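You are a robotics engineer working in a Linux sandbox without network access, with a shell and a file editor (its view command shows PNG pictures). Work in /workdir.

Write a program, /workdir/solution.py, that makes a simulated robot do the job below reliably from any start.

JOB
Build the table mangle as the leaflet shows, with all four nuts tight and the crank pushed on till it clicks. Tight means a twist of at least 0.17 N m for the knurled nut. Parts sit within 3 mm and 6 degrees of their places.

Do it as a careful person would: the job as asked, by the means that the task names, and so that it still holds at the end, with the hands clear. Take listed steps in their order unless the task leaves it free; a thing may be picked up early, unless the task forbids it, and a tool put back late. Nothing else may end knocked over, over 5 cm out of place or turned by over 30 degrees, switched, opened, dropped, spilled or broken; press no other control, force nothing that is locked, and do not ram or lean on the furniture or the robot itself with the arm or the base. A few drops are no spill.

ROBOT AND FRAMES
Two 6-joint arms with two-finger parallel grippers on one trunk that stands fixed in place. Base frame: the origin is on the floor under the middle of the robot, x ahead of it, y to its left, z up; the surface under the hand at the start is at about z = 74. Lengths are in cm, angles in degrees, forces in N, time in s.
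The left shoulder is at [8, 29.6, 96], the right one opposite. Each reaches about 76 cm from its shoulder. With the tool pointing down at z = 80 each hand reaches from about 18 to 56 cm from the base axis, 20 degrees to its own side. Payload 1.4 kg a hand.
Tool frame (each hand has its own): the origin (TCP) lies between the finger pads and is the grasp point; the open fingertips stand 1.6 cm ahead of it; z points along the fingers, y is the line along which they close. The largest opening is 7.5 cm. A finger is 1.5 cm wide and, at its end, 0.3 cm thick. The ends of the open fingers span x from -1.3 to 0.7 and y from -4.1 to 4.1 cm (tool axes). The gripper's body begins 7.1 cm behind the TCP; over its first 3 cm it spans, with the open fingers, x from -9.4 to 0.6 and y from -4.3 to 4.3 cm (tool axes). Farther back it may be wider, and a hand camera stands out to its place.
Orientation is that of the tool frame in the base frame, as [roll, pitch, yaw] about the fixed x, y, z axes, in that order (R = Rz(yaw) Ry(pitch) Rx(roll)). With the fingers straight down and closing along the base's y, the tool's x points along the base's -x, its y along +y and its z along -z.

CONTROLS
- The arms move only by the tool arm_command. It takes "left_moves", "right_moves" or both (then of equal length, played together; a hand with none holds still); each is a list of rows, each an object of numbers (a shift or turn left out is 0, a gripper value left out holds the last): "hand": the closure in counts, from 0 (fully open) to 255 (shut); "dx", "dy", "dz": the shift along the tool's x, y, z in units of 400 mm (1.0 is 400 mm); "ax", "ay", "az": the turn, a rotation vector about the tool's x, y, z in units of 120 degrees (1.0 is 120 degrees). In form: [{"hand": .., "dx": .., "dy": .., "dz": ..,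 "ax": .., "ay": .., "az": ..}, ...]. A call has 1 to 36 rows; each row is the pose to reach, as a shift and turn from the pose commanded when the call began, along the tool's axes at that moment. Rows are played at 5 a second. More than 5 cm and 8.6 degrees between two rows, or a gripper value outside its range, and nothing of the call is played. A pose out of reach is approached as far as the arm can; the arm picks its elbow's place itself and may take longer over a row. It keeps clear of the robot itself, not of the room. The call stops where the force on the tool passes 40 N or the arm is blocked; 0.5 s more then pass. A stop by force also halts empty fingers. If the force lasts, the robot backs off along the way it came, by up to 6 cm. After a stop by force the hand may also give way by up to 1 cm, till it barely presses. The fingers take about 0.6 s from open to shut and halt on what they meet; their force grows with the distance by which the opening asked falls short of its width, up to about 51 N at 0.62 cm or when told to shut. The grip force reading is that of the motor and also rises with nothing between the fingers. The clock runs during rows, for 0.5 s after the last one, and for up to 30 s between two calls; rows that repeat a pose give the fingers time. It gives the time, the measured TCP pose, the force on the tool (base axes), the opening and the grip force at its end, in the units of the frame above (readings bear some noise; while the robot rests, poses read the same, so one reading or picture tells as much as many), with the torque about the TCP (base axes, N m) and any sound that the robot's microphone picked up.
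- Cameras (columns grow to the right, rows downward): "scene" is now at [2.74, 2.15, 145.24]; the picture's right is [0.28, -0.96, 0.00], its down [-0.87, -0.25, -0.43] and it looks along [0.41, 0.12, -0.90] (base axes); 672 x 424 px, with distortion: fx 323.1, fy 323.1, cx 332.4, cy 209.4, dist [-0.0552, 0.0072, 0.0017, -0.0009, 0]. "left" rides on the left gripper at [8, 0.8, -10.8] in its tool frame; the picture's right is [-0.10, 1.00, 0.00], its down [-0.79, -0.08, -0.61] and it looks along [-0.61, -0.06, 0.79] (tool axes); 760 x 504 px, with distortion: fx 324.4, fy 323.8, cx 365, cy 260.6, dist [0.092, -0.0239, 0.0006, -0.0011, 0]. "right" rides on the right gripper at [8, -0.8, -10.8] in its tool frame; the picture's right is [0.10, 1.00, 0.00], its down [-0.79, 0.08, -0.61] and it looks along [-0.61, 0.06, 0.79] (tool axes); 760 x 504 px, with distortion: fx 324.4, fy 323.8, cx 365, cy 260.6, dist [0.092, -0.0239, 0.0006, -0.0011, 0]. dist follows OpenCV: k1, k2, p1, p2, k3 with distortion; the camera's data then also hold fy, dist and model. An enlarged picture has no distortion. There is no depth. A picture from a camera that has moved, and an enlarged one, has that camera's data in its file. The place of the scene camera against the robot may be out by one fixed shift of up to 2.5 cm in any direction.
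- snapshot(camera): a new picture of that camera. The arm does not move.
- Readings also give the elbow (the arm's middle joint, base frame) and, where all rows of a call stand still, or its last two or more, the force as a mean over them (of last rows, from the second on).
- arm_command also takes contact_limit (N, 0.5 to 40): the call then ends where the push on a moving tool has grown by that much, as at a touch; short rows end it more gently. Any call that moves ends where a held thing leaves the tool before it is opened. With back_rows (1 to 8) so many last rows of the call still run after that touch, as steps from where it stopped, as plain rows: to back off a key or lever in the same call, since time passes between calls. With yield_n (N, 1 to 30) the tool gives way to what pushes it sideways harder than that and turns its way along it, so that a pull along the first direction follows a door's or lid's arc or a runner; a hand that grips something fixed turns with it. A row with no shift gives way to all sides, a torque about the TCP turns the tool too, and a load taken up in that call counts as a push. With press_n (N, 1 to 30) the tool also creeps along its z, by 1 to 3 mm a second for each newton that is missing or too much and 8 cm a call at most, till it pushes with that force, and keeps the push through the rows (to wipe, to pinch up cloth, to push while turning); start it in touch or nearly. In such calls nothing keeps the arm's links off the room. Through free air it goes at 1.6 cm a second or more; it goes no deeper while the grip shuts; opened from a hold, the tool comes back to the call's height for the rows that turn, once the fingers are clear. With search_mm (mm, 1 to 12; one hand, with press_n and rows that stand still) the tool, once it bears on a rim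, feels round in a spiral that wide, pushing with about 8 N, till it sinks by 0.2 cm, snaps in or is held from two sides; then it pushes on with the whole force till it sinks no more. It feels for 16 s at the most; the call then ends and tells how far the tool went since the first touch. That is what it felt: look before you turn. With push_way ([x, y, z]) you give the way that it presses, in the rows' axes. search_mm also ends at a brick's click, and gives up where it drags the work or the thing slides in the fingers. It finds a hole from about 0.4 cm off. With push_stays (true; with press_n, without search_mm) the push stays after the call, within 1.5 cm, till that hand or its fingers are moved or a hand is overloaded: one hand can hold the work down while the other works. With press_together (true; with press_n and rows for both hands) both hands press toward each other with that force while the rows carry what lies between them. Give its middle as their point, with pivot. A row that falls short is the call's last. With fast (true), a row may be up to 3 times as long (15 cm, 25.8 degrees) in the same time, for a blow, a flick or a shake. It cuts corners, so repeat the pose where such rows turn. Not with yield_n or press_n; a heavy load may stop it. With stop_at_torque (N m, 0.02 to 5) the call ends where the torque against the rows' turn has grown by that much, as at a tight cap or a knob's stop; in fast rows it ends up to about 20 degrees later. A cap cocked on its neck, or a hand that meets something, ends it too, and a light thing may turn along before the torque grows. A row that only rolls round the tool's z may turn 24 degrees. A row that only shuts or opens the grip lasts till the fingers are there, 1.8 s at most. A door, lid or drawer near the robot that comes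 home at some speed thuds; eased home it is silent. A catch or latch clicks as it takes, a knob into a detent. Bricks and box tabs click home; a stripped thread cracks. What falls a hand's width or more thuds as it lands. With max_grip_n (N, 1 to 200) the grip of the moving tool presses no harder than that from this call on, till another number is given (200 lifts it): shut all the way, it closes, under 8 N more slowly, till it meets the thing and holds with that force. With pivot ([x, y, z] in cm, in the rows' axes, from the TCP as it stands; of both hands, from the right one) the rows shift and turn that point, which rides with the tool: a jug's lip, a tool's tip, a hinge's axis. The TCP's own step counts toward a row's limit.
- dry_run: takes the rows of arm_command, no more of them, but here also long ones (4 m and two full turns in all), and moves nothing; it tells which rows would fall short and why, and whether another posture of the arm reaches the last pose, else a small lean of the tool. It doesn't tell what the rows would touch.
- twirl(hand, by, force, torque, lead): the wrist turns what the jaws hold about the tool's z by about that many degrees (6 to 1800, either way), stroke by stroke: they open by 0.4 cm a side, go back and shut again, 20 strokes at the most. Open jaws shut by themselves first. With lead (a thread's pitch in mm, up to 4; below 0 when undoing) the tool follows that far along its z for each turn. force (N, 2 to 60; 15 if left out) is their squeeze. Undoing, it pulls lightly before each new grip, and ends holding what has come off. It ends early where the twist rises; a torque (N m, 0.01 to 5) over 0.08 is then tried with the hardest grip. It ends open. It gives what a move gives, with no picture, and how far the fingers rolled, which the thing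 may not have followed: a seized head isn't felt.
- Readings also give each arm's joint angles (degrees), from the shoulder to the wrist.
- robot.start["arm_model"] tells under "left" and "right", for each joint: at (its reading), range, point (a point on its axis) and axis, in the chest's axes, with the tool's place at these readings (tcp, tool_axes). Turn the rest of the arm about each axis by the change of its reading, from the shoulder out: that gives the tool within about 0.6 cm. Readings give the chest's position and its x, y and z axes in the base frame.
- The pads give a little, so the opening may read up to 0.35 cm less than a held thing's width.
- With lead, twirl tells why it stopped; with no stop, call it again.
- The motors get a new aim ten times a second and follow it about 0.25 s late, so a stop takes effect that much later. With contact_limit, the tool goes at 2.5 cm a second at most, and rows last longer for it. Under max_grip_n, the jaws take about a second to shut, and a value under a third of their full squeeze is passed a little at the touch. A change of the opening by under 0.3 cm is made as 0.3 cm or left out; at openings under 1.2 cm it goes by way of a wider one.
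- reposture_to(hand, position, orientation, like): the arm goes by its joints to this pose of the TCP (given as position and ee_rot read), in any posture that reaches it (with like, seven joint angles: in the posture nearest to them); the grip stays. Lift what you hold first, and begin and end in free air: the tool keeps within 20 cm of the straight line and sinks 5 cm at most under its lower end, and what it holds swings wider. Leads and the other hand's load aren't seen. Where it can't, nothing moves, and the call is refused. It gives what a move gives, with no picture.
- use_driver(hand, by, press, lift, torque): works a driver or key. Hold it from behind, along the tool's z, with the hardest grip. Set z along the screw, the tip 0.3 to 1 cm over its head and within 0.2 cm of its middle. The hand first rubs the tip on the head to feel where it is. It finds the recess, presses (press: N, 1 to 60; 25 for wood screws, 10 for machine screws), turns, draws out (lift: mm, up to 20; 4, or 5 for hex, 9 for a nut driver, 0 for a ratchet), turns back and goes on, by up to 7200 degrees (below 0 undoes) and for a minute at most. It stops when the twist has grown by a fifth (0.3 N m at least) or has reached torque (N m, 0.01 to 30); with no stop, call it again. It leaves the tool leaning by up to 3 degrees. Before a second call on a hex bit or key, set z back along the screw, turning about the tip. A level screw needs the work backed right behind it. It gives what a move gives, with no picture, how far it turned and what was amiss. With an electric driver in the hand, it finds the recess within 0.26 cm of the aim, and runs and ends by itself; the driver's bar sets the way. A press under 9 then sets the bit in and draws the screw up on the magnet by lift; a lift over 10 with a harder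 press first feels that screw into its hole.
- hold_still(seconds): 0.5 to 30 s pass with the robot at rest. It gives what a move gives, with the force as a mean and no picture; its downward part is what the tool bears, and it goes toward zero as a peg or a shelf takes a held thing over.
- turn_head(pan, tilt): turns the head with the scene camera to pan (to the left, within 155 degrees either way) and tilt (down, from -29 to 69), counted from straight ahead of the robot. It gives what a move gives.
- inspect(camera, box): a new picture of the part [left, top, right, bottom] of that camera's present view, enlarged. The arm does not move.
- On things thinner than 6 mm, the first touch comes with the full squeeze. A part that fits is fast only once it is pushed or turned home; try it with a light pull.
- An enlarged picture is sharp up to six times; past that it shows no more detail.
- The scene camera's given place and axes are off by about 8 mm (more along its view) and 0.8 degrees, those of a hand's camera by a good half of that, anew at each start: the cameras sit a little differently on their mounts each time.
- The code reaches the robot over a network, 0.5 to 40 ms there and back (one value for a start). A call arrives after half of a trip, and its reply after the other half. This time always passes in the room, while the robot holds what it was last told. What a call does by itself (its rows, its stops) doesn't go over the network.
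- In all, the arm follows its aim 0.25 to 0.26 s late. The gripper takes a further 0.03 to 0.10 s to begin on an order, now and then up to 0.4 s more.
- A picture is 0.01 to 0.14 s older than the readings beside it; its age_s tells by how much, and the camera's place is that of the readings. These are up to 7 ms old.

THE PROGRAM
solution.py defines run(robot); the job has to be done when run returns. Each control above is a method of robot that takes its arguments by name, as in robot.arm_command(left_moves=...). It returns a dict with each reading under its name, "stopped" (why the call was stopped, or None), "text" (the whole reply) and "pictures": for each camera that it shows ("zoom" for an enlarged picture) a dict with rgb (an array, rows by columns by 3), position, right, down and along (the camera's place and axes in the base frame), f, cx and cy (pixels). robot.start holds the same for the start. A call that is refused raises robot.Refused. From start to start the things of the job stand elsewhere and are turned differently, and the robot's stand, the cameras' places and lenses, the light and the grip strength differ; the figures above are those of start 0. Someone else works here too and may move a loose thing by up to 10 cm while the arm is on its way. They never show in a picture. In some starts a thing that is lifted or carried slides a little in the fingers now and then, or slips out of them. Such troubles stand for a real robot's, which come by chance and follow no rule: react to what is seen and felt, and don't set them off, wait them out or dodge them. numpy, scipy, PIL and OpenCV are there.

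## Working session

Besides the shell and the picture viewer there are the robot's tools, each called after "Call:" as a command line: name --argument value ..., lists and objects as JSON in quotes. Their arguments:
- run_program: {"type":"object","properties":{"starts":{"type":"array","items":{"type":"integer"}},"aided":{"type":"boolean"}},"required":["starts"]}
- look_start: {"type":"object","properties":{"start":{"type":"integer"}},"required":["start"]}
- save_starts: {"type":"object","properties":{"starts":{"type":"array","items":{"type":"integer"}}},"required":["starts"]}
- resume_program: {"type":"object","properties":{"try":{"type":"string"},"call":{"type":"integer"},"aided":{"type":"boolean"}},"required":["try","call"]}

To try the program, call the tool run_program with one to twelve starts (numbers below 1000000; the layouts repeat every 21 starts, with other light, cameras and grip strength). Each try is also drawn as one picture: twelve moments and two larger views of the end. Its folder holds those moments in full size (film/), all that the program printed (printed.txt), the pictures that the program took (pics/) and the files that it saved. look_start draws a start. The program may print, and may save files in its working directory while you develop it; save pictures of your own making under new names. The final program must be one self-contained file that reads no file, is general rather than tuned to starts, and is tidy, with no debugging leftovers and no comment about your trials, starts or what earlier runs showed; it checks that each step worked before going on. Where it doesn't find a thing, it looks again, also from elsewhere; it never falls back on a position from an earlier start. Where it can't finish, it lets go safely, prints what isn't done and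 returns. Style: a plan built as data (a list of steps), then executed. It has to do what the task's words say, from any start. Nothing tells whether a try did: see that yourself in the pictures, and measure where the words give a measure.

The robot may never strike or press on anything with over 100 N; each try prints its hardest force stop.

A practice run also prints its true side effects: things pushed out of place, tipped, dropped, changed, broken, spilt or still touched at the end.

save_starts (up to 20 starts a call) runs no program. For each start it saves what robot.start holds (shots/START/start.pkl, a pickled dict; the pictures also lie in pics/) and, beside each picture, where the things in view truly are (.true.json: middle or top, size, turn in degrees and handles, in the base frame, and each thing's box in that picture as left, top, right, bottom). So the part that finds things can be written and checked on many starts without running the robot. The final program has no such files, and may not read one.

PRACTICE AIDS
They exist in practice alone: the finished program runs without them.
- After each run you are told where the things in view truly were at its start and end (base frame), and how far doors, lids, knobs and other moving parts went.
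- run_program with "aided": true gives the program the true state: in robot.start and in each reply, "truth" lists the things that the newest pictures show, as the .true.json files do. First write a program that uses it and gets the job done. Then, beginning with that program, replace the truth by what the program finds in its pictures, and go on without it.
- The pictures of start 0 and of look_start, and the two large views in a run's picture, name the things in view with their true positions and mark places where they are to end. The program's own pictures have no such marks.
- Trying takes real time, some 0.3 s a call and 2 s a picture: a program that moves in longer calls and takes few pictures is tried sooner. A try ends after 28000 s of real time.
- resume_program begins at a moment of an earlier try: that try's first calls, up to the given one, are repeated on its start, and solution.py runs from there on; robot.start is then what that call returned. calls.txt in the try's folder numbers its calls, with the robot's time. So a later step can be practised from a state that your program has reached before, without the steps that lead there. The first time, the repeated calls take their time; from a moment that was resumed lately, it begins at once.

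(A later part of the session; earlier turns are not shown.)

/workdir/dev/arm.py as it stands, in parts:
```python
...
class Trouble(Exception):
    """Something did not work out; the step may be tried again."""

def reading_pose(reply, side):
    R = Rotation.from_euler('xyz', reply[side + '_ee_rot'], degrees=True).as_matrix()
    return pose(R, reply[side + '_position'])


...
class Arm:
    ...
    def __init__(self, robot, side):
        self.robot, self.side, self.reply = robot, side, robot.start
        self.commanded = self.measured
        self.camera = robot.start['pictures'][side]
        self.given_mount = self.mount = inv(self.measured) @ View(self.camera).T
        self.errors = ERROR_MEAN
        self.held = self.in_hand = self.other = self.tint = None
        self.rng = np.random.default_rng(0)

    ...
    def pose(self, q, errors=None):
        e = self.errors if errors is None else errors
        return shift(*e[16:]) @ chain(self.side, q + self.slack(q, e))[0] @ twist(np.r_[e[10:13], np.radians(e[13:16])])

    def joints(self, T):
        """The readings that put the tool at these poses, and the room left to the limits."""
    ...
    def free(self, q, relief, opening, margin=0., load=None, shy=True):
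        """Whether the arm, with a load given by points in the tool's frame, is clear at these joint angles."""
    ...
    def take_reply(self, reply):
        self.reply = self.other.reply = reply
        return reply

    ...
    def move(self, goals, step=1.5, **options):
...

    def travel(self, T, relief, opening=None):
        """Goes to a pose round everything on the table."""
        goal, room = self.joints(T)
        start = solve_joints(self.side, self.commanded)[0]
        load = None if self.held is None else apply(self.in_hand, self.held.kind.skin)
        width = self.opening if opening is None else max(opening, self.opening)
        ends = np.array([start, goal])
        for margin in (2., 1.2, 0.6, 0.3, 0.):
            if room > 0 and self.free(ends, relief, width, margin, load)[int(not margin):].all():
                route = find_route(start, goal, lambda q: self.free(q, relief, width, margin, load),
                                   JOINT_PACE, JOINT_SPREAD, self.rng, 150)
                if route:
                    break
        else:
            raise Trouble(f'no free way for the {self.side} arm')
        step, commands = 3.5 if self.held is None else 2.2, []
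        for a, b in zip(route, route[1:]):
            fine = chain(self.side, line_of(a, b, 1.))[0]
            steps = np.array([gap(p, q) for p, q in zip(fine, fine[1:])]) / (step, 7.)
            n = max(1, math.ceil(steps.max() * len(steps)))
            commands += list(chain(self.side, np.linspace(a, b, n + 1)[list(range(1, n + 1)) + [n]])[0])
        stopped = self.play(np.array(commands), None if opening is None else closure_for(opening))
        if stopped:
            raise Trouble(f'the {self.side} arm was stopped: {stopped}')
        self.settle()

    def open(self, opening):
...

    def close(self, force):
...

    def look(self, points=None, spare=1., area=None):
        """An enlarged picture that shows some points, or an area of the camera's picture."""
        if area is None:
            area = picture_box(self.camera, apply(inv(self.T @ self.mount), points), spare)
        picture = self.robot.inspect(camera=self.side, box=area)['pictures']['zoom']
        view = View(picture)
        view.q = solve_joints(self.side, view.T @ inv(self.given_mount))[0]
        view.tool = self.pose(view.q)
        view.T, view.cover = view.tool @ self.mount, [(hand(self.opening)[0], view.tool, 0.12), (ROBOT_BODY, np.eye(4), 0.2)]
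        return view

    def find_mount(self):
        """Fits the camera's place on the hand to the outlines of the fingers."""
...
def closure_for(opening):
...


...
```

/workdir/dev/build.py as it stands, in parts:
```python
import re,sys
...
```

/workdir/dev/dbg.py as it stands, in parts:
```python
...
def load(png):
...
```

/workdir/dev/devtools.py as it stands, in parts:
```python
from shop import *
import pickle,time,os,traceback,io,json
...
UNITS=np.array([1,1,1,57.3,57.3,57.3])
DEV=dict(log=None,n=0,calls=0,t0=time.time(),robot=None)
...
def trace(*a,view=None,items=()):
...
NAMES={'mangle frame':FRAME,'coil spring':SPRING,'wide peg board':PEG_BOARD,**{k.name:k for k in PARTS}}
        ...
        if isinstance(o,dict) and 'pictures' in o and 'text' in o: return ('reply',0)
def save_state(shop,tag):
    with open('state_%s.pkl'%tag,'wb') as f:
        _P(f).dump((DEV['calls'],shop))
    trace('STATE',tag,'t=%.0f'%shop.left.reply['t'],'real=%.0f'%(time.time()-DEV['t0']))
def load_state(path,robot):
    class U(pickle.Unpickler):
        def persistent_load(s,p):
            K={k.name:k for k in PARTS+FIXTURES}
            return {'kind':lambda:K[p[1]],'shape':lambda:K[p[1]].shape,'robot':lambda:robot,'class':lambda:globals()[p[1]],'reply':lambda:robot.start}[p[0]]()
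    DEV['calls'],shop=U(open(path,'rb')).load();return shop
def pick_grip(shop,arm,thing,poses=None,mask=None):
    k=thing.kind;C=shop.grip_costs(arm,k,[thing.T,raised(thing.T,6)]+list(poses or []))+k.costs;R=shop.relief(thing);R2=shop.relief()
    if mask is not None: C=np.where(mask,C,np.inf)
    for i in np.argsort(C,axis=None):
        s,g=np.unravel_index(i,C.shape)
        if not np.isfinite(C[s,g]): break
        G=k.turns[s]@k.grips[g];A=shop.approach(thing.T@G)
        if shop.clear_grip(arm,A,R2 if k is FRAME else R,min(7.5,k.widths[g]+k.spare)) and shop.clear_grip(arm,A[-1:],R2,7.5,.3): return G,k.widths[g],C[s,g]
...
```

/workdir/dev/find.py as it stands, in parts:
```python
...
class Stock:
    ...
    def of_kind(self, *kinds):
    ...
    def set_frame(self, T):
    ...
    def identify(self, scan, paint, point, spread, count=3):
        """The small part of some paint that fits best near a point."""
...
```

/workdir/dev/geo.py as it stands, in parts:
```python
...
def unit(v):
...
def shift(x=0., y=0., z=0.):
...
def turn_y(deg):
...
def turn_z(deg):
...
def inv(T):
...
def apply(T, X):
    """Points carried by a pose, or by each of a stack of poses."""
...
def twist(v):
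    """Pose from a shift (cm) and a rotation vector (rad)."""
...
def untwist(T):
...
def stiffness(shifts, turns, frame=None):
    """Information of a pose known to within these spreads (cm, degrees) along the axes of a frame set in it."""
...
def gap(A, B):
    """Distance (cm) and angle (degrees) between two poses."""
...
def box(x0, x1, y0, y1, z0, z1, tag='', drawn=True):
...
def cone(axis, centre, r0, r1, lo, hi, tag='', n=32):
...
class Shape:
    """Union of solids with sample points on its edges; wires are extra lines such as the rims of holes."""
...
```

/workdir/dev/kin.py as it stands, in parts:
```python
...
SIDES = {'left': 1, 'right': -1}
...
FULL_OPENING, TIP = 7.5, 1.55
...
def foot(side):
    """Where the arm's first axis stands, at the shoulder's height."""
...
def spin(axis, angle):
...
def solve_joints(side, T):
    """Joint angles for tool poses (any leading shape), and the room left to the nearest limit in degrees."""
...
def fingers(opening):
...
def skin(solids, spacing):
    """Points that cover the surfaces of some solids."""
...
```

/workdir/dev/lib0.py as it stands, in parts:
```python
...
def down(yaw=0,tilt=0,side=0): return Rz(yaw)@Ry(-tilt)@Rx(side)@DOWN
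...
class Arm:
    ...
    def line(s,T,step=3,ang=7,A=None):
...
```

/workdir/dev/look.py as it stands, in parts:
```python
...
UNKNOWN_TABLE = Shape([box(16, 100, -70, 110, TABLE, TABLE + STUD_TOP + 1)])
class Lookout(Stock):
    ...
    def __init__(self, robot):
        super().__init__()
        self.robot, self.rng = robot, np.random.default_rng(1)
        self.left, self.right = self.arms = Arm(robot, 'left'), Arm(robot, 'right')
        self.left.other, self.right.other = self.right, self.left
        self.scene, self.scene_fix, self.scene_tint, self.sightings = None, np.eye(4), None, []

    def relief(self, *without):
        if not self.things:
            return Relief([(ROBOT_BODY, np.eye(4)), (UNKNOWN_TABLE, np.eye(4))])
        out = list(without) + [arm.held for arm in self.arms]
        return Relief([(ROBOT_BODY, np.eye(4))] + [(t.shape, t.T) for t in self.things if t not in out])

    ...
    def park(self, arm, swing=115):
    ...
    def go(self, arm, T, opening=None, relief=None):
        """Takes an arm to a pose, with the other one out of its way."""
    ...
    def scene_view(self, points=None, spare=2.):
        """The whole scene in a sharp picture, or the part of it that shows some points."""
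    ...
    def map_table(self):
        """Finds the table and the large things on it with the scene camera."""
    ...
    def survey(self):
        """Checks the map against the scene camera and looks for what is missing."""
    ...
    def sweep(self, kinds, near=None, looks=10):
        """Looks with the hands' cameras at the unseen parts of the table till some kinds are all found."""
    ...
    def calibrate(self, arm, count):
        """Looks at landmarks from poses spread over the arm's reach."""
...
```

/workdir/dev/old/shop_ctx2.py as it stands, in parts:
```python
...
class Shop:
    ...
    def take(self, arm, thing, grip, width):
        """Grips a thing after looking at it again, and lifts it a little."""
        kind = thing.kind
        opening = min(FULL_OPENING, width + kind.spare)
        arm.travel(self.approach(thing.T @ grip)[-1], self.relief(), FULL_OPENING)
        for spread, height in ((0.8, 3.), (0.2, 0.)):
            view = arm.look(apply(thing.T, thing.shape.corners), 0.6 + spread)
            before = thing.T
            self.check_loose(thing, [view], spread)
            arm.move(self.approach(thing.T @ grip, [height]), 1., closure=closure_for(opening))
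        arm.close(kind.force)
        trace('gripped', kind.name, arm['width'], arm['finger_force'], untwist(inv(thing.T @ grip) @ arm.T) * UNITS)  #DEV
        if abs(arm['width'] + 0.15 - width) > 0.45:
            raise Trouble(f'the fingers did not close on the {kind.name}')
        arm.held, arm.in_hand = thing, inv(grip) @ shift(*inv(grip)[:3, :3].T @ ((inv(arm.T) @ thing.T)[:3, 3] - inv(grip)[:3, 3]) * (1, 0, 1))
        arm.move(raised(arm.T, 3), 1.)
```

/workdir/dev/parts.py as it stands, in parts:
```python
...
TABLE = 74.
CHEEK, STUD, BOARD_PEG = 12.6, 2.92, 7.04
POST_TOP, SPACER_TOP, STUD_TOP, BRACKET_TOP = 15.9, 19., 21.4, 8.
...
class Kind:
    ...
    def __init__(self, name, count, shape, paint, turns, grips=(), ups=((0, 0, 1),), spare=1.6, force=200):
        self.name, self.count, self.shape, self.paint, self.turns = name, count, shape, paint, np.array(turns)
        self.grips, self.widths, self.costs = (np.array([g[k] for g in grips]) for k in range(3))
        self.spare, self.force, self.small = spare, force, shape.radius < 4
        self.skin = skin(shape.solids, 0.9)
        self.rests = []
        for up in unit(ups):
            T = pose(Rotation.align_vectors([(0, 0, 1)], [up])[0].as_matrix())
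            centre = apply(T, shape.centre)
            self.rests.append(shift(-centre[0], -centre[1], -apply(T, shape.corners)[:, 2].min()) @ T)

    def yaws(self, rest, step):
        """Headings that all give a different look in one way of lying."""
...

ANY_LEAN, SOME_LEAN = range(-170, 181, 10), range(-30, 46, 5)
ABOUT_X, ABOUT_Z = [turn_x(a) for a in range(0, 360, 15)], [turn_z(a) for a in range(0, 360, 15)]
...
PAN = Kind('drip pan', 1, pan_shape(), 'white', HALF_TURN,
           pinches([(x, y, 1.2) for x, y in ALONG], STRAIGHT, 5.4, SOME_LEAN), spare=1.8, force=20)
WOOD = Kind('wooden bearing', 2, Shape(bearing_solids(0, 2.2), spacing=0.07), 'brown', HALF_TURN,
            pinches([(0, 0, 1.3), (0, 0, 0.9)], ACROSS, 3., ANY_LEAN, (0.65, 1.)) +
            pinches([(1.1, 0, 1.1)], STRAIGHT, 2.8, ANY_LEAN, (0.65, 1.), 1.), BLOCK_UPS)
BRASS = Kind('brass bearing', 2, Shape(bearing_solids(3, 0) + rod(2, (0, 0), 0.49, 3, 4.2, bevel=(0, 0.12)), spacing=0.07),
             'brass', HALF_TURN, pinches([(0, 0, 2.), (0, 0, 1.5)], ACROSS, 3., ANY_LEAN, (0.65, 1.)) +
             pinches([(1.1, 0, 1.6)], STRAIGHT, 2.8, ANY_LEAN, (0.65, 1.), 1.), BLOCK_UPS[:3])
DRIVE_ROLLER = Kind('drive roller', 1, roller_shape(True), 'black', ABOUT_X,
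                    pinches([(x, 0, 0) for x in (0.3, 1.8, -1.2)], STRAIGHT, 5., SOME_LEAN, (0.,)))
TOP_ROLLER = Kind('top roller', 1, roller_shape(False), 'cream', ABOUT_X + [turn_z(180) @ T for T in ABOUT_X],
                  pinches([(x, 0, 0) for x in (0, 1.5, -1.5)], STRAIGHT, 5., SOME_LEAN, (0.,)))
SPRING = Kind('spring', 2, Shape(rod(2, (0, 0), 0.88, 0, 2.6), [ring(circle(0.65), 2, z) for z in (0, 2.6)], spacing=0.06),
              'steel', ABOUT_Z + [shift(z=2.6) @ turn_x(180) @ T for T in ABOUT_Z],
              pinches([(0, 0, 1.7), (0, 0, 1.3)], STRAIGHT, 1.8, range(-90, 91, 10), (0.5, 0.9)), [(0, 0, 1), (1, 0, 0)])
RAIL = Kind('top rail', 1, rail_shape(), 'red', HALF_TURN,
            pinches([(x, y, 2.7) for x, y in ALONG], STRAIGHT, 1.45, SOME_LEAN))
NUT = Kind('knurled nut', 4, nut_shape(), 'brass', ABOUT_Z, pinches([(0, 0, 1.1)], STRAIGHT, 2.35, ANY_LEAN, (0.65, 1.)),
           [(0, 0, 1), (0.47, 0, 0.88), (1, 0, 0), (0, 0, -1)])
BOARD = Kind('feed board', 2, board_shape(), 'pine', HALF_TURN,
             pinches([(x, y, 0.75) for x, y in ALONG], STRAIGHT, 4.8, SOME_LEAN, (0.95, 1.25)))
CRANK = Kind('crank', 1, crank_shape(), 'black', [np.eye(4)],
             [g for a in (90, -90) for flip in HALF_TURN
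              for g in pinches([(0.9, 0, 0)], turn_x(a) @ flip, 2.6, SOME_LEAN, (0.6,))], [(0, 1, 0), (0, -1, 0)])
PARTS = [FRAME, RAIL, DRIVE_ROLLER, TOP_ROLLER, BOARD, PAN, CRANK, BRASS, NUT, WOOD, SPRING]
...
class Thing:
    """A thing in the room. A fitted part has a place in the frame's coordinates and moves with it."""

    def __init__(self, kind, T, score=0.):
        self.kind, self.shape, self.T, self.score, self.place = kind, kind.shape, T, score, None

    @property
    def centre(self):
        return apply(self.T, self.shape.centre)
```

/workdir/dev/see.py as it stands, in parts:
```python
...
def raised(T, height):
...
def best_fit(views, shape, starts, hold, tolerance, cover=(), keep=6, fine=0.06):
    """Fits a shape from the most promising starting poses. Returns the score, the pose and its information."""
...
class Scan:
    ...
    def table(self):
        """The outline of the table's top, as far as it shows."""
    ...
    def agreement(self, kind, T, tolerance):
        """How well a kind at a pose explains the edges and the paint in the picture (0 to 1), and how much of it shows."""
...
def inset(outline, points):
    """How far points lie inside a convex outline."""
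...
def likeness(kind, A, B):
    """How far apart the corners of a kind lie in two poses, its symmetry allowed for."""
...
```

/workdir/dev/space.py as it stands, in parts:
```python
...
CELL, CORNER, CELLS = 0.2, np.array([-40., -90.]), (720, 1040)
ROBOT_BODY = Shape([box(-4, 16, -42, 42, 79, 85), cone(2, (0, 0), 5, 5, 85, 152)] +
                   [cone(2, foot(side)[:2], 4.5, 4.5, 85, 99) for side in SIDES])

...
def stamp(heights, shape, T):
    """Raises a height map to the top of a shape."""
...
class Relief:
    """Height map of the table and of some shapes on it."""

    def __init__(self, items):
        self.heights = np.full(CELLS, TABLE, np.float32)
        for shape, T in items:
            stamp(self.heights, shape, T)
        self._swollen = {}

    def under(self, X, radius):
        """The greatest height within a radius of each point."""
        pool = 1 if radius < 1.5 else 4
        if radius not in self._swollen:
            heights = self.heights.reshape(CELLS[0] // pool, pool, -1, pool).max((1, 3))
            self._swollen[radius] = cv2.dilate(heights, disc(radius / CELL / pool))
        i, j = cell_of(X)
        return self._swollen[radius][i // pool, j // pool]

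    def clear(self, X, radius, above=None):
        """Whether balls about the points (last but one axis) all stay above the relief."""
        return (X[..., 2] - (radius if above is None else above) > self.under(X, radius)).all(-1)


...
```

```bash
cd /workdir/dev; cat s5.py; cat mont.py; cat ../runs/015_start8/calls.txt | sed -n 55,85p | cut -c1-160; ls ../runs/015_start8/pics | head -100 | tr '\n' ' '; ls ../start0 ../start0/pics
```

```text
from dbg import *
from devtools import *
import sys,find
find.trace=lambda *a:print('   ',*['%.2f'%x if isinstance(x,float) else x for x in a]) if a[0]=='small' else 0
def survey(d): return stitch(load(sorted(glob.glob(d+'/pics/*_scene.png'))[1]),[load(p) for p in sorted(glob.glob(d+'/pics/*_zoom.png'))[:9]])
ims=[]
for s in map(int,sys.argv[1:]):
    t0=time.time();v=survey('../runs/013_start%d'%s);S=Stock()
    sc=Scan(v,TABLE_MIDDLE);S.outline=sc.table()
    for k in (FRAME,LEAFLET,BOARD,PEG_BOARD,RAIL): S.find_large(sc,k,1.5)
    for i in range(2):
        C=true_level(v,S.things)@inv(v.T);S.carry(C);v.T=C@v.T
    S.things=[];sc=Scan(v,TABLE_MIDDLE);S.outline=sc.table()
    for k in (FRAME,LEAFLET): S.find_large(sc,k)
    sc.keep_to(S.outline)
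    for k in [RAIL,DRIVE_ROLLER,TOP_ROLLER,BOARD,PEG_BOARD,PAN,CRANK]: S.find_large(sc,k)
    t1=time.time();print(s,*['%s %.2f'%(t.kind.name[:4],t.score) for t in S.things]);S.find_small(sc)
    Tr=pickle.load(open('../runs/013_start%d/truth.pkl'%s,'rb'))[0];d=np.array(Tr[0]['centre'])-S.frame.centre;d[2]=0;E=[];P=[]
    for t in Tr:
        c=S.of_kind(NAMES[t['name']]);e=min([t['centre']-x.centre-d for x in c]+[np.ones(3)*99],key=np.linalg.norm);E.append(e);P.append(t['centre'])
    E=np.array(E);P=np.array(P)-Tr[0]['centre'];ok=np.linalg.norm(E,axis=1)<1.5;R=np.c_[-P[:,1],P[:,0],0*P[:,0]];E-=R*(E[ok]*R[ok]).sum()/(R[ok]**2).sum()
    print('    err',*['%.1f'%np.linalg.norm(e) for e in E],'missing',[k.name for k in S.missing()],'%.0fs %.0fs'%(t1-t0,time.time()-t1))
    img=v.rgb.copy();img[sc.hidden]//=2;img[sc.paint("white")&~sc.hidden,1]=0;img=draw(v,[(t.shape,t.T) for t in S.things if t.kind.small],img=img);ims.append(img[200:1250,150:1850])
mont(ims,'/tmp/m%s.png'%sys.argv[1],2,.6)
import sys
from PIL import Image
def mont(fs,out,cols=2,scale=1):
    ims=[Image.open(f).convert('RGB') if isinstance(f,str) else Image.fromarray(f) for f in fs]
    ims=[i.resize((int(i.width*scale),int(i.height*scale)),Image.LANCZOS) if scale!=1 else i for i in ims]
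    w=max(i.width for i in ims);h=max(i.height for i in ims)
    W=Image.new('RGB',(w*cols,h*((len(ims)+cols-1)//cols)))
    for k,i in enumerate(ims):W.paste(i,((k%cols)*w,(k//cols)*h))
    W.save(out)
if __name__=='__main__': mont(sys.argv[3:],'/workdir/pics/m.png',int(sys.argv[1]),float(sys.argv[2]))
55 141.6 s arm_command
56 141.6 s inspect
57 145.5 s arm_command
58 145.5 s inspect
59 150.4 s arm_command
60 152.1 s arm_command
61 152.1 s inspect
62 155.8 s arm_command
63 155.8 s inspect
64 159.0 s arm_command
65 162.9 s arm_command
66 167.4 s arm_command
67 169.3 s arm_command
68 169.3 s snapshot
69 169.4 s inspect
70 169.4 s inspect
71 169.4 s inspect
72 169.4 s inspect
73 169.4 s inspect
74 169.4 s inspect
75 169.4 s inspect
76 169.4 s inspect
77 169.5 s inspect
78 175.3 s arm_command
79 178.0 s arm_command
80 178.0 s inspect
81 178.3 s inspect
82 178.5 s inspect
83 178.7 s inspect
84 181.2 s arm_command
85 181.2 s inspect
000_left.json 000_left.png 000_right.json 000_right.png 000_scene.json 000_scene.png 006_scene.json 006_scene.png 007_zoom.json 007_zoom.png 008_zoom.json 008_zoom.png 009_zoom.json 009_zoom.png 010_zoom.json 010_zoom.png 011_zoom.json 011_zoom.png 012_zoom.json 012_zoom.png 013_zoom.json 013_zoom.png 014_zoom.json 014_zoom.png 015_zoom.json 015_zoom.png 018_zoom.json 018_zoom.png 020_zoom.json 020_zoom.png 022_zoom.json 022_zoom.png 024_zoom.json 024_zoom.png 028_zoom.json 028_zoom.png 031_zoom.json 031_zoom.png 034_zoom.json 034_zoom.png 038_zoom.json 038_zoom.png 041_zoom.json 041_zoom.png 045_zoom.json 045_zoom.png 048_zoom.json 048_zoom.png 052_zoom.json 052_zoom.png 055_zoom.json 055_zoom.png 062_zoom.json 062_zoom.png 065_zoom.json 065_zoom.png 067_zoom.json 067_zoom.png 071_zoom.json 071_zoom.png 073_zoom.json 073_zoom.png 077_zoom.json 077_zoom.png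 079_zoom.json 079_zoom.png 086_scene.json 086_scene.png 087_zoom.json 087_zoom.png 088_zoom.json 088_zoom.png 089_zoom.json 089_zoom.png 090_zoom.json 090_zoom.png 091_zoom.json 091_zoom.png 092_zoom.json 092_zoom.png 093_zoom.json 093_zoom.png 094_zoom.json 094_zoom.png 095_zoom.json 095_zoom.png 098_zoom.json 098_zoom.png 099_zoom.json 099_zoom.png 101_zoom.json 101_zoom.png 102_zoom.json 102_zoom.png 104_zoom.json 104_zoom.png 105_zoom.json 105_zoom.png 106_zoom.json 106_zoom.png ../start0:
pics

../start0/pics:
000_left.json
000_left.png
000_right.json
000_right.png
000_scene.json
000_scene.png
```

```bash
cd /workdir/dev; cp -r ../dev /tmp/dev_ctx3; python3 - <<'E'
import re
def sub(f,a,b,n=1):
    s=open(f).read();assert a in s,(f,a);open(f,'w').write(s.replace(a,b) if n==0 else s.replace(a,b,n))
sub('space.py','''ROBOT_BODY = Shape([box(-4, 16, -42, 42, 79, 85), cone(2, (0, 0), 5, 5, 85, 152)] +
                   [cone(2, foot(side)[:2], 4.5, 4.5, 85, 99) for side in SIDES])''','''ROBOT_BODY = Shape([box(-4, 16, -42, 42, 79, 85)] + [cone(2, foot(side)[:2], 4.5, 4.5, 85, 99) for side in SIDES])
ROBOT_NECK = Shape([cone(2, (0, 0), 5, 5, 85, 152)])''')
sub('space.py','''        for shape, T in items:
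            stamp(self.heights, shape, T)''','''        for shape, T in items + [(ROBOT_BODY, np.eye(4)), (ROBOT_NECK, np.eye(4))]:
            stamp(self.heights, shape, T)''')
sub('space.py','"""Height map of the table and of some shapes on it."""','"""Height map of the table, the robot\'s trunk and some shapes."""')
sub('look.py','Relief([(ROBOT_BODY, np.eye(4)), (UNKNOWN_TABLE, np.eye(4))])','Relief([(UNKNOWN_TABLE, np.eye(4))])')
sub('look.py','Relief([(ROBOT_BODY, np.eye(4))] + [(t.shape','Relief([(t.shape')
sub('arm.py','''        self.commanded = self.measured
        self.camera''','''        self.commanded = self.measured = reading_pose(self.reply, side)
        self.camera''')
sub('arm.py','''    @property
    def measured(self):
        return reading_pose(self.reply, self.side)

''','')
sub('arm.py','''        self.reply = self.other.reply = reply
''','''        for arm in (self, self.other):
            arm.reply, arm.measured = reply, reading_pose(reply, arm.side)
''')
sub('arm.py','''        view.q = solve_joints(self.side, view.T @ inv(self.given_mount))[0]
        view.tool = self.pose(view.q)
''','''        self.measured = view.T @ inv(self.given_mount)
        view.q, view.tool = self.q, self.T
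''')
sub('arm.py','''    def travel(self''','''    def reach(self, T, step=1., tolerance=0.03, tries=3, **options):
        """A short straight move that makes up for the arm's lag."""
        for _ in range(tries):
            self.move([T @ inv(self.T) @ self.aim] * 2, step, **options)
            distance, angle = gap(self.T, T)
            if distance < tolerance and angle < 10 * tolerance:
                break

    def travel(self''')
sub('parts.py','ANY_LEAN, SOME_LEAN = range(-170, 181, 10), range(-30, 46, 5)','ANY_LEAN, SOME_LEAN = range(-165, 181, 15), range(-30, 46, 5)')
sub('parts.py','range(-90, 91, 10), (0.5, 0.9))','range(-90, 91, 15), (0.5, 0.9))')
E
cat > shop.py <<'E'
from look import *

# ---------------------------------------------------------------- taking and putting

UP = np.array([0., 0, 1])
REGRIP_COST, TIPPED_COST = 6., 1.5


def lean_of(T):
    """How far tools lean forward about their closing line."""
    return np.degrees(np.arctan2(-T[..., 2, 0], -T[..., 2, 2]))


def off_table(T):
    """Tools turned back into the leans that keep the hand off the table."""
    excess = lean_of(T) - np.clip(lean_of(T), -30, 45)
    out = np.array(T)
    out[..., :3, :3] = T[..., :3, :3] @ spin(1, np.radians(excess))
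    return out, np.abs(excess)


def shifted(T, way, lengths):
    """Poses shifted by some lengths along a way."""
    out = np.repeat(np.asarray(T)[None], len(lengths), 0)
    out[..., :3, 3] += np.multiply.outer(lengths, np.broadcast_to(way, T.shape[:-2] + (3,)))
    return out


def over(T, height):
    """The tool's pose above a grip, in the plane of the pads."""
    return shift(*unit(UP - T[2, 1] * T[:3, 1]) * height) @ T


class Station:
    """A pose of a part, and what each turn and grip costs each arm there; infinite where it cannot be used."""

    def __init__(self, kind, T, arms, relief, way=UP, lengths=(0, 1.5, 3.5, 6), spare=None, loose=True, cost=0.):
        self.kind, self.T, self.arms, self.relief = kind, T, arms, relief
        self.openings = np.minimum(FULL_OPENING, kind.widths + (spare or kind.spare))
        tools = T @ kind.turns[:, None] @ kind.grips
        tools, self.tipped = off_table(tools) if loose else (tools, np.zeros(tools.shape[:2]))
        roll, lean = np.abs(tools[..., 2, 1]), np.abs(lean_of(tools))
        self.usable = (self.tipped < (20 if kind.small else 3)) & (roll < 0.55) & (lean < 80)
        self.paths = shifted(tools[self.usable], way, lengths)
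        self.paths[..., 2, 3] += self.tipped[self.usable] / 50
        base = (cost + kind.costs / 2 + (lean / 25) ** 2 + 8 * roll + TIPPED_COST * (self.tipped > 3))[self.usable]
        self.costs, self.checked = np.full((len(arms),) + roll.shape, np.inf), [False] * len(arms)
        for costs, arm in zip(self.costs, arms):
            room = arm.joints(self.paths[[0, -1]])[1].min(0, initial=99)
            costs[self.usable] = np.where(room > 2.5, base + 0.25 * np.maximum(0, 12 - room), np.inf)

    def check(self, k):
        """Rules out the grips with which an arm would touch something."""
        arm, costs = self.arms[k], self.costs[k][self.usable]
        openings = np.broadcast_to(self.openings, self.usable.shape)[self.usable]
        for opening in np.unique(openings):
            index = np.nonzero(np.isfinite(costs) & (openings == opening))[0]
            q = arm.joints(self.paths[:, index])[0]
            for margin, cost in ((0., np.inf), (0.15, 0.5), (0.4, 0.3)):
                costs[index[~arm.free(q, self.relief, opening, margin, shy=False).all(0)]] += cost
        self.costs[k][self.usable], self.checked[k] = costs, True

    def taking(self):
        return np.where(self.tipped > 3, np.inf, self.costs)


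def cheapest_legs(start, stops, goals):
    """Carries (arm's number, grip, from, to) from the start to one of the goals, by way of at most two stops."""
    while True:
        layers, totals = [[start]], []
        lying, back = np.zeros(1), []
        for _ in range(3 if stops else 1):
            held = lying[:, None, None] + np.array([s.taking().min(1) for s in layers[-1]])
            done = held.min(0) + np.array([s.costs.min(1) for s in goals])
            totals.append((done.min(), len(layers), np.unravel_index(np.argmin(done), done.shape)))
            back.append(held.argmin(0))
            if stops:
                put = (held.min(0) + np.array([s.costs.min(1) for s in stops])).reshape(len(stops), -1)
                lying = put.min(1) + REGRIP_COST
                back.append(np.array(np.unravel_index(put.argmin(1), held.shape[1:])).T)
                layers.append(stops)
        total, count, (index, k, g) = min(totals, key=lambda t: t[0])
        if not np.isfinite(total):
            return None, total
        legs, end = [], goals[index]
        for n in reversed(range(count)):
            index = back[2 * n][k, g]
            legs.insert(0, (k, g, layers[n][index], end))
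            if n:
                end, (k, g) = stops[index], back[2 * n - 1][index]
        unchecked = [(s, k) for k, _, *ends in legs for s in ends if not s.checked[k]]
        if not unchecked:
            return legs, total
        unchecked[0][0].check(unchecked[0][1])


class Shop(Lookout):
    """Takes things up and puts them down."""

    def pictured(self, arm, thing, spare):
        return arm.look(apply(thing.T, thing.shape.corners), spare)

    def refine(self, thing, views, spread):
        """Brings the pose of a thing that lies still up to date."""
        steps = np.arange(-2, 3) * spread / 2
        hold = stiffness((spread, spread, 0.2), (1.2, 1.2, 8 * spread + 1), pose(thing.T[:3, :3].T, thing.shape.centre))
        starts = [shift(a, b) @ thing.T for a in steps for b in steps] if spread > 0.3 else [thing.T]
        score, T, _ = best_fit(views, thing.shape, starts, hold, max(0.1, spread / 3), self.cover(thing), 4, 0.04)
        trace('refine', thing.kind.name, score, T[:3, 3] - thing.T[:3, 3], gap(T, thing.T)[1], view=views[0], items=[(thing.shape, T)])  #DEV
        thing.T = T
        return score

    def lose(self, thing):
        """Strikes a thing off the map, so that it is looked for anew."""
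        self.things.remove(thing)
        self.seen &= np.linalg.norm((self.grid - thing.centre)[..., :2], axis=-1) > 14 + thing.shape.radius
        self.last_place = thing.centre

    def confirm(self, arm, thing):
        """Looks closely at a loose thing. Raises Trouble if it does not lie as the map had it."""
        kind, before = thing.kind, thing.T
        view = self.pictured(arm, thing, 2.5)
        scan = self.scan(view, thing.centre, arm.tint, thing, detail=28 if kind.small else 18)
        if kind.small:
            found = self.identify(scan, kind.paint, thing.centre, 1., 4)
            trace('confirm', kind.name, *([found.kind.name, found.score, likeness(kind, found.T, before)] if found else []))  #DEV
            if found and found.score > 0.25:
                thing.score = found.score
                moved = shift(*found.centre - thing.centre) @ before
                if found.kind is not kind or likeness(kind, found.T, moved) > 0.6:
                    self.things[self.things.index(thing)] = found
                    raise Trouble(f'the {kind.name} lies otherwise than it seemed')
                thing.T = moved
                self.refine(thing, [view], 0.2)
                return
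        else:
            self.refine(thing, [view], 1.)
            thing.score = scan.agreement(kind, thing.T, 0.07)[0]
            trace('confirm', kind.name, thing.score)  #DEV
            if thing.score > 0.25:
                if likeness(kind, thing.T, before) > 2.5:
                    raise Trouble(f'the {kind.name} has been moved')
                return
        self.lose(thing)
        raise Trouble(f'the {kind.name} is no longer where it was')

    def check_grip(self, arm, width):
        if abs(arm['width'] + 0.15 - width) > 0.45:
            thing, arm.held = arm.held, None
            thing.T = arm.T @ arm.in_hand
            self.lose(thing)
            raise Trouble(f'the {thing.kind.name} has slipped out of the fingers')

    def take(self, arm, thing, grip, width):
        """Grips a thing after looking at it again, and lifts it."""
        kind = thing.kind
        self.go(arm, over(thing.T @ grip, 6), FULL_OPENING)
        self.confirm(arm, thing)
        closure = closure_for(width + kind.spare)
        arm.reach(over(thing.T @ grip, 2.5), tries=1, closure=None if kind.small else closure)
        self.refine(thing, [self.pictured(arm, thing, 0.8)], 0.15)
        arm.reach(over(thing.T @ grip, 2.), tries=1, closure=closure)
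        arm.reach(thing.T @ grip, tolerance=0.1, tries=2)
        arm.close(kind.force)
        trace('gripped', kind.name, arm['width'], arm['finger_force'], untwist(inv(thing.T @ grip) @ arm.T) * UNITS)  #DEV
        if abs(arm['width'] + 0.15 - width) > 0.45:
            arm.open(width + kind.spare)
            arm.move(over(arm.aim, 6))
            raise Trouble(f'the fingers did not close on the {kind.name}')
        slip = untwist(inv(arm.T) @ thing.T @ grip) * (1, 0, 1, 0, 1, 0)
        arm.held, arm.grip, arm.in_hand = thing, grip, twist(slip) @ inv(grip)
        arm.move(raised(arm.aim, 4), 1.)
        self.check_grip(arm, width)

    def hold_of(self, arm, slide, swing):
        """What is known of a held thing's pose: the pads fix it but for a slide and a swing between them."""
        return stiffness((slide, 0.04, slide), (0.6, swing, 0.6), inv(arm.in_hand))

    def see_held(self, arm, views, slide):
        """Measures how a thing lies in the fingers."""
        thing, T = arm.held, views[0].tool
        steps = np.arange(-1, 2) if slide > 0.2 else [0]
        starts = [T @ shift(a * slide, 0, b * slide) @ turn_y(c * 15 * slide) @ arm.in_hand
                  for a in steps for b in steps for c in steps]
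        cover = self.cover(thing)
        score, U, _ = best_fit(views, thing.shape, starts, self.hold_of(arm, slide, 20 * slide), max(0.06, slide / 3), cover, 4, 0.035)
        trace('held', thing.kind.name, score, untwist(inv(T) @ U @ arm.grip) * UNITS, view=views[-1], items=[(thing.shape, U), (self.frame.shape, self.frame.T)])  #DEV
        if score > 0.2:
            thing.T, arm.in_hand = U, inv(T) @ U
        return score

    def put(self, arm, T, width):
        """Sets the held thing down at a pose on the table."""
        thing = arm.held
        for height in (4, 0):
            goal = off_table(T @ inv(arm.in_hand))[0]
            goal = raised(goal, height + TABLE + 0.03 - apply(goal @ arm.in_hand, thing.shape.corners)[:, 2].min())
            if height:
                self.go(arm, goal)
                self.check_grip(arm, width)
                thing.T = arm.T @ arm.in_hand
                self.see_held(arm, [self.pictured(arm, thing, 1.5)], 0.4)
        arm.reach(goal, 0.8, tries=1)
        thing.T, arm.held = T, None
        arm.open(width + thing.kind.spare)
        arm.move(over(arm.aim, 6))

    def free_poses(self, thing, keep_off=(), count=160):
        """Poses in which a thing could be set down on bare table within easy reach."""
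        kind, relief = thing.kind, Relief([(t.shape, t.T) for t in self.things if t is not thing] + list(keep_off))
        reach = np.min([np.linalg.norm((self.grid - foot(side))[..., :2], axis=-1) for side in SIDES], 0)
        spots = self.grid[(reach > 18) & (reach < 52) & (inset(self.outline, self.grid) > 3)][::3]
        lying = [turn_z(yaw + half) @ rest for rest in kind.stands for yaw in kind.yaws(rest, 30) for half in [0]]
        poses = []
        for R in lying:
            points = spots[:, None] + apply(R, kind.skin[::3]) * (1, 1, 0)
            on_top = inset(self.outline, points).min(1) > 1.5
            room = sum((relief.under(points, margin) < TABLE + 0.05).all(1) for margin in (1.6, 3., 5.)) * on_top
            for k in self.rng.permutation(np.nonzero(room)[0])[:max(8, 3 * count // len(lying))]:
                poses.append((0.7 * (3 - room[k]) + np.linalg.norm(spots[k] - thing.centre) / 40, shift(*spots[k]) @ R))
        return [poses[k] for k in np.argsort([c + self.rng.uniform(0, 1.5) for c, _ in poses])[:count]]

    def bring(self, thing, goals):
        """Gets a thing into a hand with a grip that suits one of some stations, regripping on the table if need be.

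        Returns the arm, the width of the grip, the station and the pose that the thing is to have there."""
        kind = thing.kind
        for _ in range(4):
            relief = self.relief(thing)
            start = Station(kind, thing.T, self.arms, relief)
            legs, cost = cheapest_legs(start, [], goals)
            if cost > REGRIP_COST + 1:
                stops = [Station(kind, T, self.arms, relief, cost=c / 2) for c, T in self.free_poses(thing)]
                legs, cost = cheapest_legs(start, stops, goals)
            if legs is None:
                raise NoGrip(f'no grip is to be had on the {kind.name}')
            k, g, _, end = legs[0]
            arm, grip, width = self.arms[k], kind.grips[g], kind.widths[g]
            thing.T = thing.T @ kind.turns[np.argmin(start.taking()[k, :, g])]
            T = end.T @ kind.turns[np.argmin(end.costs[k, :, g])]
            trace('legs', kind.name, len(legs), cost, arm.side, 'leans', lean_of(thing.T @ grip), lean_of(T @ grip), thing.centre, T[:3, 3])  #DEV
            self.take(arm, thing, grip, width)
            if len(legs) == 1:
                return arm, width, end, T
            self.put(arm, T, width)
        raise Trouble(f'the {kind.name} does not come to lie as it should')
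E
python3 - <<'E'
def sub(f,a,b,n=1):
    s=open(f).read();assert a in s,(f,a);open(f,'w').write(s.replace(a,b) if n==0 else s.replace(a,b,n))
sub('arm.py','''def reading_pose''','''class NoGrip(Trouble):
    """A thing lies where no hand can take it."""


def reading_pose''')
sub('arm.py','self.held = self.in_hand = self.other','self.held = self.grip = self.in_hand = self.other')
sub('parts.py','''            self.rests.append(shift(-centre[0], -centre[1], -apply(T, shape.corners)[:, 2].min()) @ T)
''','''            self.rests.append(shift(-centre[0], -centre[1], -apply(T, shape.corners)[:, 2].min()) @ T)
        self.stands = [T for T in self.rests if np.abs(T[2, :3]).max() > 0.99]
''')
sub('shop.py',"[turn_z(yaw + half) @ rest for rest in kind.stands for yaw in kind.yaws(rest, 30) for half in [0]]","[turn_z(yaw) @ rest for rest in kind.stands for yaw in kind.yaws(rest, 30)]")
sub('look.py',"self.scene, self.scene_fix, self.scene_tint, self.sightings = None, np.eye(4), None, []","self.scene = self.scene_tint = self.last_place = None\n        self.scene_fix, self.sightings = np.eye(4), []")
E
cat > job.py <<'E'
from shop import *

# ---------------------------------------------------------------- the plan

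class Step:
    """One part to fit: its place in the frame, the way that it comes from, and where along that way it enters."""

    def __init__(self, kind, place, entry, way=UP, release=0., spare=1., play=0.04, finish=None):
        self.kind, self.place, self.entry, self.way = kind, place, entry, np.array(way, float)
        self.release, self.spare, self.play, self.finish = release, spare, play, finish

    def at(self, length):
        return shift(*self.way * length) @ self.place


ENDS = (CHEEK, -CHEEK)
DRIVE_AXIS, TOP_AXIS = 7.87, 12.87
PLAN = [Step(PAN, shift(z=0.98), 0.4, play=0.06),
        *[Step(WOOD, shift(x, 0, 5.25), 10.65, release=8.4) for x in ENDS],
        Step(DRIVE_ROLLER, shift(z=DRIVE_AXIS), 8.83, play=0.06),
        Step(TOP_ROLLER, shift(z=TOP_AXIS), 3.83, play=0.06),
        *[Step(BRASS, shift(x, 0, 13.32), 2.58) for x in ENDS],
        *[Step(SPRING, shift(x, 0, 16.32), 1.2, spare=0.8) for x in ENDS],
        Step(RAIL, shift(z=SPACER_TOP), 2.4),
        *[Step(NUT, shift(x, y, 19.72), 1.68, release=1.5, spare=0.8, finish='screw') for x in ENDS for y in (STUD, -STUD)],
        *[Step(BOARD, shift(0, y, BRACKET_TOP), 1.55, spare=0.7) for y in (BOARD_PEG, -BOARD_PEG)],
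        Step(CRANK, shift(15.1, 0, DRIVE_AXIS), 2.1, way=(1, 0, 0), finish='click')]
HOVER = 1.2


# ---------------------------------------------------------------- fitting the parts

class Fitter(Shop):
    """Fits parts into the frame."""

    def see_frame(self, views, spread):
        """Brings the frame's pose up to date as a hand's camera sees it."""
        frame = self.frame
        hold = stiffness((spread, spread, 0.1 + spread / 3), (0.2 + spread, 0.2 + spread, 0.2 + 2 * spread))
        steps = np.arange(-1, 2) * spread if spread > 0.2 else [0]
        starts = [frame.T @ shift(a, b) for a in steps for b in steps]
        score, T, _ = best_fit(views, frame.shape, starts, hold, max(0.07, spread / 2), self.cover(frame), 3, 0.035)
        trace('frame', score, untwist(inv(frame.T) @ T) * UNITS, view=views[0], items=[(frame.shape, T)])  #DEV
        if score > 0.25:
            self.set_frame(T)
        return score

    def side_view(self, points):
        """A picture from the scene camera, with the camera's pose fitted to the frame."""
        frame = self.frame
        view = self.scene_view(np.vstack([points, apply(frame.T, frame.shape.corners)]), 1.5)
        starts = [frame.T @ shift(a, b) for a in (-0.7, 0, 0.7) for b in (-0.7, 0, 0.7)]
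        score, T, _ = best_fit([view], frame.shape, starts, stiffness(0.8, 1.), 0.3, self.cover(frame), 3, 0.05)
        trace('side', score, untwist(inv(frame.T) @ T) * UNITS)  #DEV
        view.T = frame.T @ inv(T) @ view.T
        return [view] if score > 0.3 else []

    def gauge(self, arm, goal, spread):
        """Measures the frame and the held part. Returns how far the part is off a pose in the frame."""
        thing = arm.held
        thing.T = arm.T @ arm.in_hand
        views = [self.pictured(arm, thing, 2.5)]
        if thing.kind.small and spread > 0.2:
            views.insert(0, arm.look(area=[0, 0, *arm.camera['rgb'].shape[1::-1]]))
        if self.see_frame(views, spread) < 0.25:
            raise Trouble('the frame is not where it was')
        if not thing.kind.small:
            views += self.side_view(apply(thing.T, thing.shape.corners))
        if self.see_held(arm, views, spread) < 0.2:
            raise Trouble(f'the {thing.kind.name} is not to be made out in the fingers')
        return untwist(inv(self.frame.T @ goal) @ thing.T)

    def align(self, arm, step, place):
        """Brings the held part right over its way in."""
        spread, length = 0.5, step.entry + HOVER
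        for _ in range(7):
            goal = shift(*step.way * length) @ place
            error = self.gauge(arm, goal, spread)
            across = error[:3] - (error[:3] @ place[:3, :3].T @ step.way) * place[:3, :3].T @ step.way
            swing = np.linalg.norm(error[3:]) * max(3., step.kind.shape.radius)
            trace('align', step.kind.name, length - step.entry, error * UNITS, 'lag', untwist(inv(arm.aim) @ arm.T) * UNITS)  #DEV
            if length < step.entry + HOVER and np.linalg.norm(across) < step.play and swing < 2 * step.play:
                break
            if np.linalg.norm(across) + swing < 0.6:
                length = step.entry + 0.35
            arm.reach(self.frame.T @ shift(*step.way * length) @ place @ inv(arm.in_hand), 0.5)
            spread = 0.1

    def lower(self, arm, step, place):
        """Takes the held part along its way to where it is let go."""
        lengths = np.linspace(step.entry + 0.35, step.release, math.ceil((step.entry + 0.35 - step.release) / 1.2) + 1)
        lag = inv(arm.T) @ arm.aim
        for length in lengths[1:]:
            goal = self.frame.T @ shift(*step.way * length) @ place @ inv(arm.in_hand)
            arm.move([goal @ lag] * 2, 0.3)
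            trace('lower', length, untwist(inv(self.frame.T @ shift(*step.way * length) @ place) @ arm.T @ arm.in_hand) * UNITS, np.array(arm['wrist_force']))  #DEV

    def see_fitted(self, arm, thing, step):
        """Measures where a part has come to sit. Returns its distance and angle from its place."""
        place = thing.place
        views = [arm.look(area=[0, 0, *arm.camera['rgb'].shape[1::-1]])]
        views += [self.pictured(arm, thing, 2.)] if thing.kind.small else []
        self.see_frame(views, 0.3)
        views += self.side_view(apply(thing.T, thing.shape.corners))
        starts = [self.frame.T @ shift(*step.way * length) @ place for length in np.arange(0, step.entry + 0.5, 0.3)]
        score, T, _ = best_fit(views, thing.shape, starts, stiffness(0.3, 3.), 0.1, self.cover(thing), 4, 0.04)
        trace('fitted', thing.kind.name, score, untwist(inv(self.frame.T @ place) @ T) * UNITS, view=views[-1], items=[(thing.shape, T)])  #DEV
        return gap(self.frame.T @ place, T)

    def station(self, step, relief):
        way = self.frame.T[:3, :3] @ step.way
        lengths = np.linspace(0, step.entry + HOVER - step.release, 4)
        return Station(step.kind, self.frame.T @ step.at(step.release), self.arms, relief, way, lengths, step.spare, False)

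    def fit(self, step):
        loose = [t for t in self.of_kind(step.kind) if t.place is None]
        thing = min(loose, key=lambda t: np.linalg.norm(t.centre - foot('left')))
        arm, width, station, T = self.bring(thing, [self.station(step, self.relief(thing))])
        place = step.place @ inv(station.T) @ T
        self.go(arm, self.frame.T @ shift(*step.way * (step.entry + HOVER)) @ place @ inv(arm.in_hand))
        self.check_grip(arm, width)
        self.align(arm, step, place)
        self.lower(arm, step, place)
        if step.finish:
            return arm, width, place
        arm.open(width + step.spare)
        arm.held, thing.place, thing.T = None, place, self.frame.T @ place
        arm.move(raised(arm.aim, 3), 1.)
        self.see_fitted(arm, thing, step)
E
sed -i 's/^from shop import \*/from job import */' devtools.py
python3 - <<'E'
def sub(f,a,b,n=1):
    s=open(f).read();assert a in s,(f,a);open(f,'w').write(s.replace(a,b) if n==0 else s.replace(a,b,n))
sub('/workdir/dev/devtools.py',"DEV['calls'],shop=U(open(path,'rb')).load();return shop","""DEV['calls'],shop=U(open('/workdir/runs/'+path,'rb')).load();shop.__class__=Fitter
    for a in shop.arms: a.measured=reading_pose(robot.start,a.side) if a.side+'_position' in robot.start else a.measured
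    return shop""")
sub('/workdir/dev/devtools.py',"def save_state(shop,tag):\n","def save_state(shop,tag):\n    shop.left.take_reply(shop.robot.hold_still(seconds=0.5))\n")
s=open('/workdir/dev/devtools.py').read();i=s.index('def pick_grip');j=s.index('REC=[]');open('/workdir/dev/devtools.py','w').write(s[:i]+s[j:])
E
cat > e4.py <<'E'
from devtools import *
def compare(shop,robot):
    E=[]
    for t in robot.start['truth']:
        c=shop.of_kind(NAMES[t['name']]);e=min([t['centre']-x.centre for x in c]+[np.ones(3)*9],key=np.linalg.norm);E.append(e)
    trace('map errors',*['%.1f'%np.linalg.norm(e) for e in E],np.median(E,0))
@guarded
def run(robot):
    shop=Fitter(robot);L,R=shop.arms
    shop.map_table()
    for arm in shop.arms: arm.find_mount()
    shop.calibrate(L,9);shop.park(L);shop.calibrate(R,7);trace(L.errors);trace(R.errors)
    shop.survey();shop.sweep(PARTS);compare(shop,robot);save_state(shop,'map')
    for i,step in enumerate(PLAN[:3]):
        shop.fit(step);save_state(shop,str(i))
E
python3 build.py e4
```

```text
2133 lines
```

Call:
run_program --starts '[8]' --aided true

```text
start 8: the program ran to its end; ended at 416 s after 243 calls; force stops 0; side effects: none; picture: runs/016_start8/film.png
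truly, at the start (base frame, cm): mangle frame middle [45.2, 33.2, 84.7], turned -92.0 degrees; drip pan middle [35.7, 79.3, 75.0], turned -73.0 degrees; drive roller middle [42.4, 53.1, 77.4], turned 90.0 degrees; top roller middle [41.0, 61.8, 77.4], turned -90.0 degrees; wooden bearing middle [63.8, 18.1, 75.1], turned -170.0 degrees; brass bearing middle [41.4, -24.0, 76.1], turned 152.0 degrees; coil spring middle [45.2, 5.8, 75.3], turned 93.0 degrees; feed board middle [40.3, -2.7, 74.6], turned -90.0 degrees; wooden bearing middle [27.1, -18.4, 75.1], turned -32.0 degrees; brass bearing middle [59.1, -0.9, 76.1], turned -85.0 degrees; coil spring middle [21.8, 28.4, 75.3], turned -90.0 degrees; feed board middle [50.8, -2.1, 74.6], turned -95.0 degrees; top rail middle [29.1, 29.9, 75.9], turned -87.0 degrees; knurled nut middle [55.0, -6.9, 74.8], turned 68.0 degrees; knurled nut middle [41.8, 14.7, 74.8], turned -166.0 degrees; knurled nut middle [22.5, 13.1, 74.8], turned 1.0 degrees
truly, at the end (base frame, cm): mangle frame middle [45.2, 33.2, 84.7], turned -92.0 degrees; drip pan middle [45.2, 33.0, 76.7], turned 88.0 degrees; drive roller middle [42.4, 53.1, 77.4], turned 90.0 degrees; top roller middle [41.0, 61.8, 77.4], turned -90.0 degrees; wooden bearing middle [22.3, 59.5, 75.4], turned -2.0 degrees; brass bearing middle [41.4, -24.0, 76.1], turned 152.0 degrees; coil spring middle [45.2, 5.8, 75.3], turned 93.0 degrees; feed board middle [40.3, -2.7, 74.6], turned -90.0 degrees; wooden bearing middle [45.8, 45.7, 90.3], turned -92.0 degrees; brass bearing middle [59.1, -0.9, 76.1], turned -85.0 degrees; coil spring middle [21.8, 28.4, 75.3], turned -90.0 degrees; feed board middle [50.8, -2.1, 74.6], turned -95.0 degrees; top rail middle [29.1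, 29.9, 75.9], turned -87.0 degrees; knurled nut middle [55.0, -6.9, 74.8], turned 68.0 degrees; knurled nut middle [41.8, 14.7, 74.8], turned -166.0 degrees; knurled nut middle [22.5, 13.1, 74.8], turned 1.0 degrees
```

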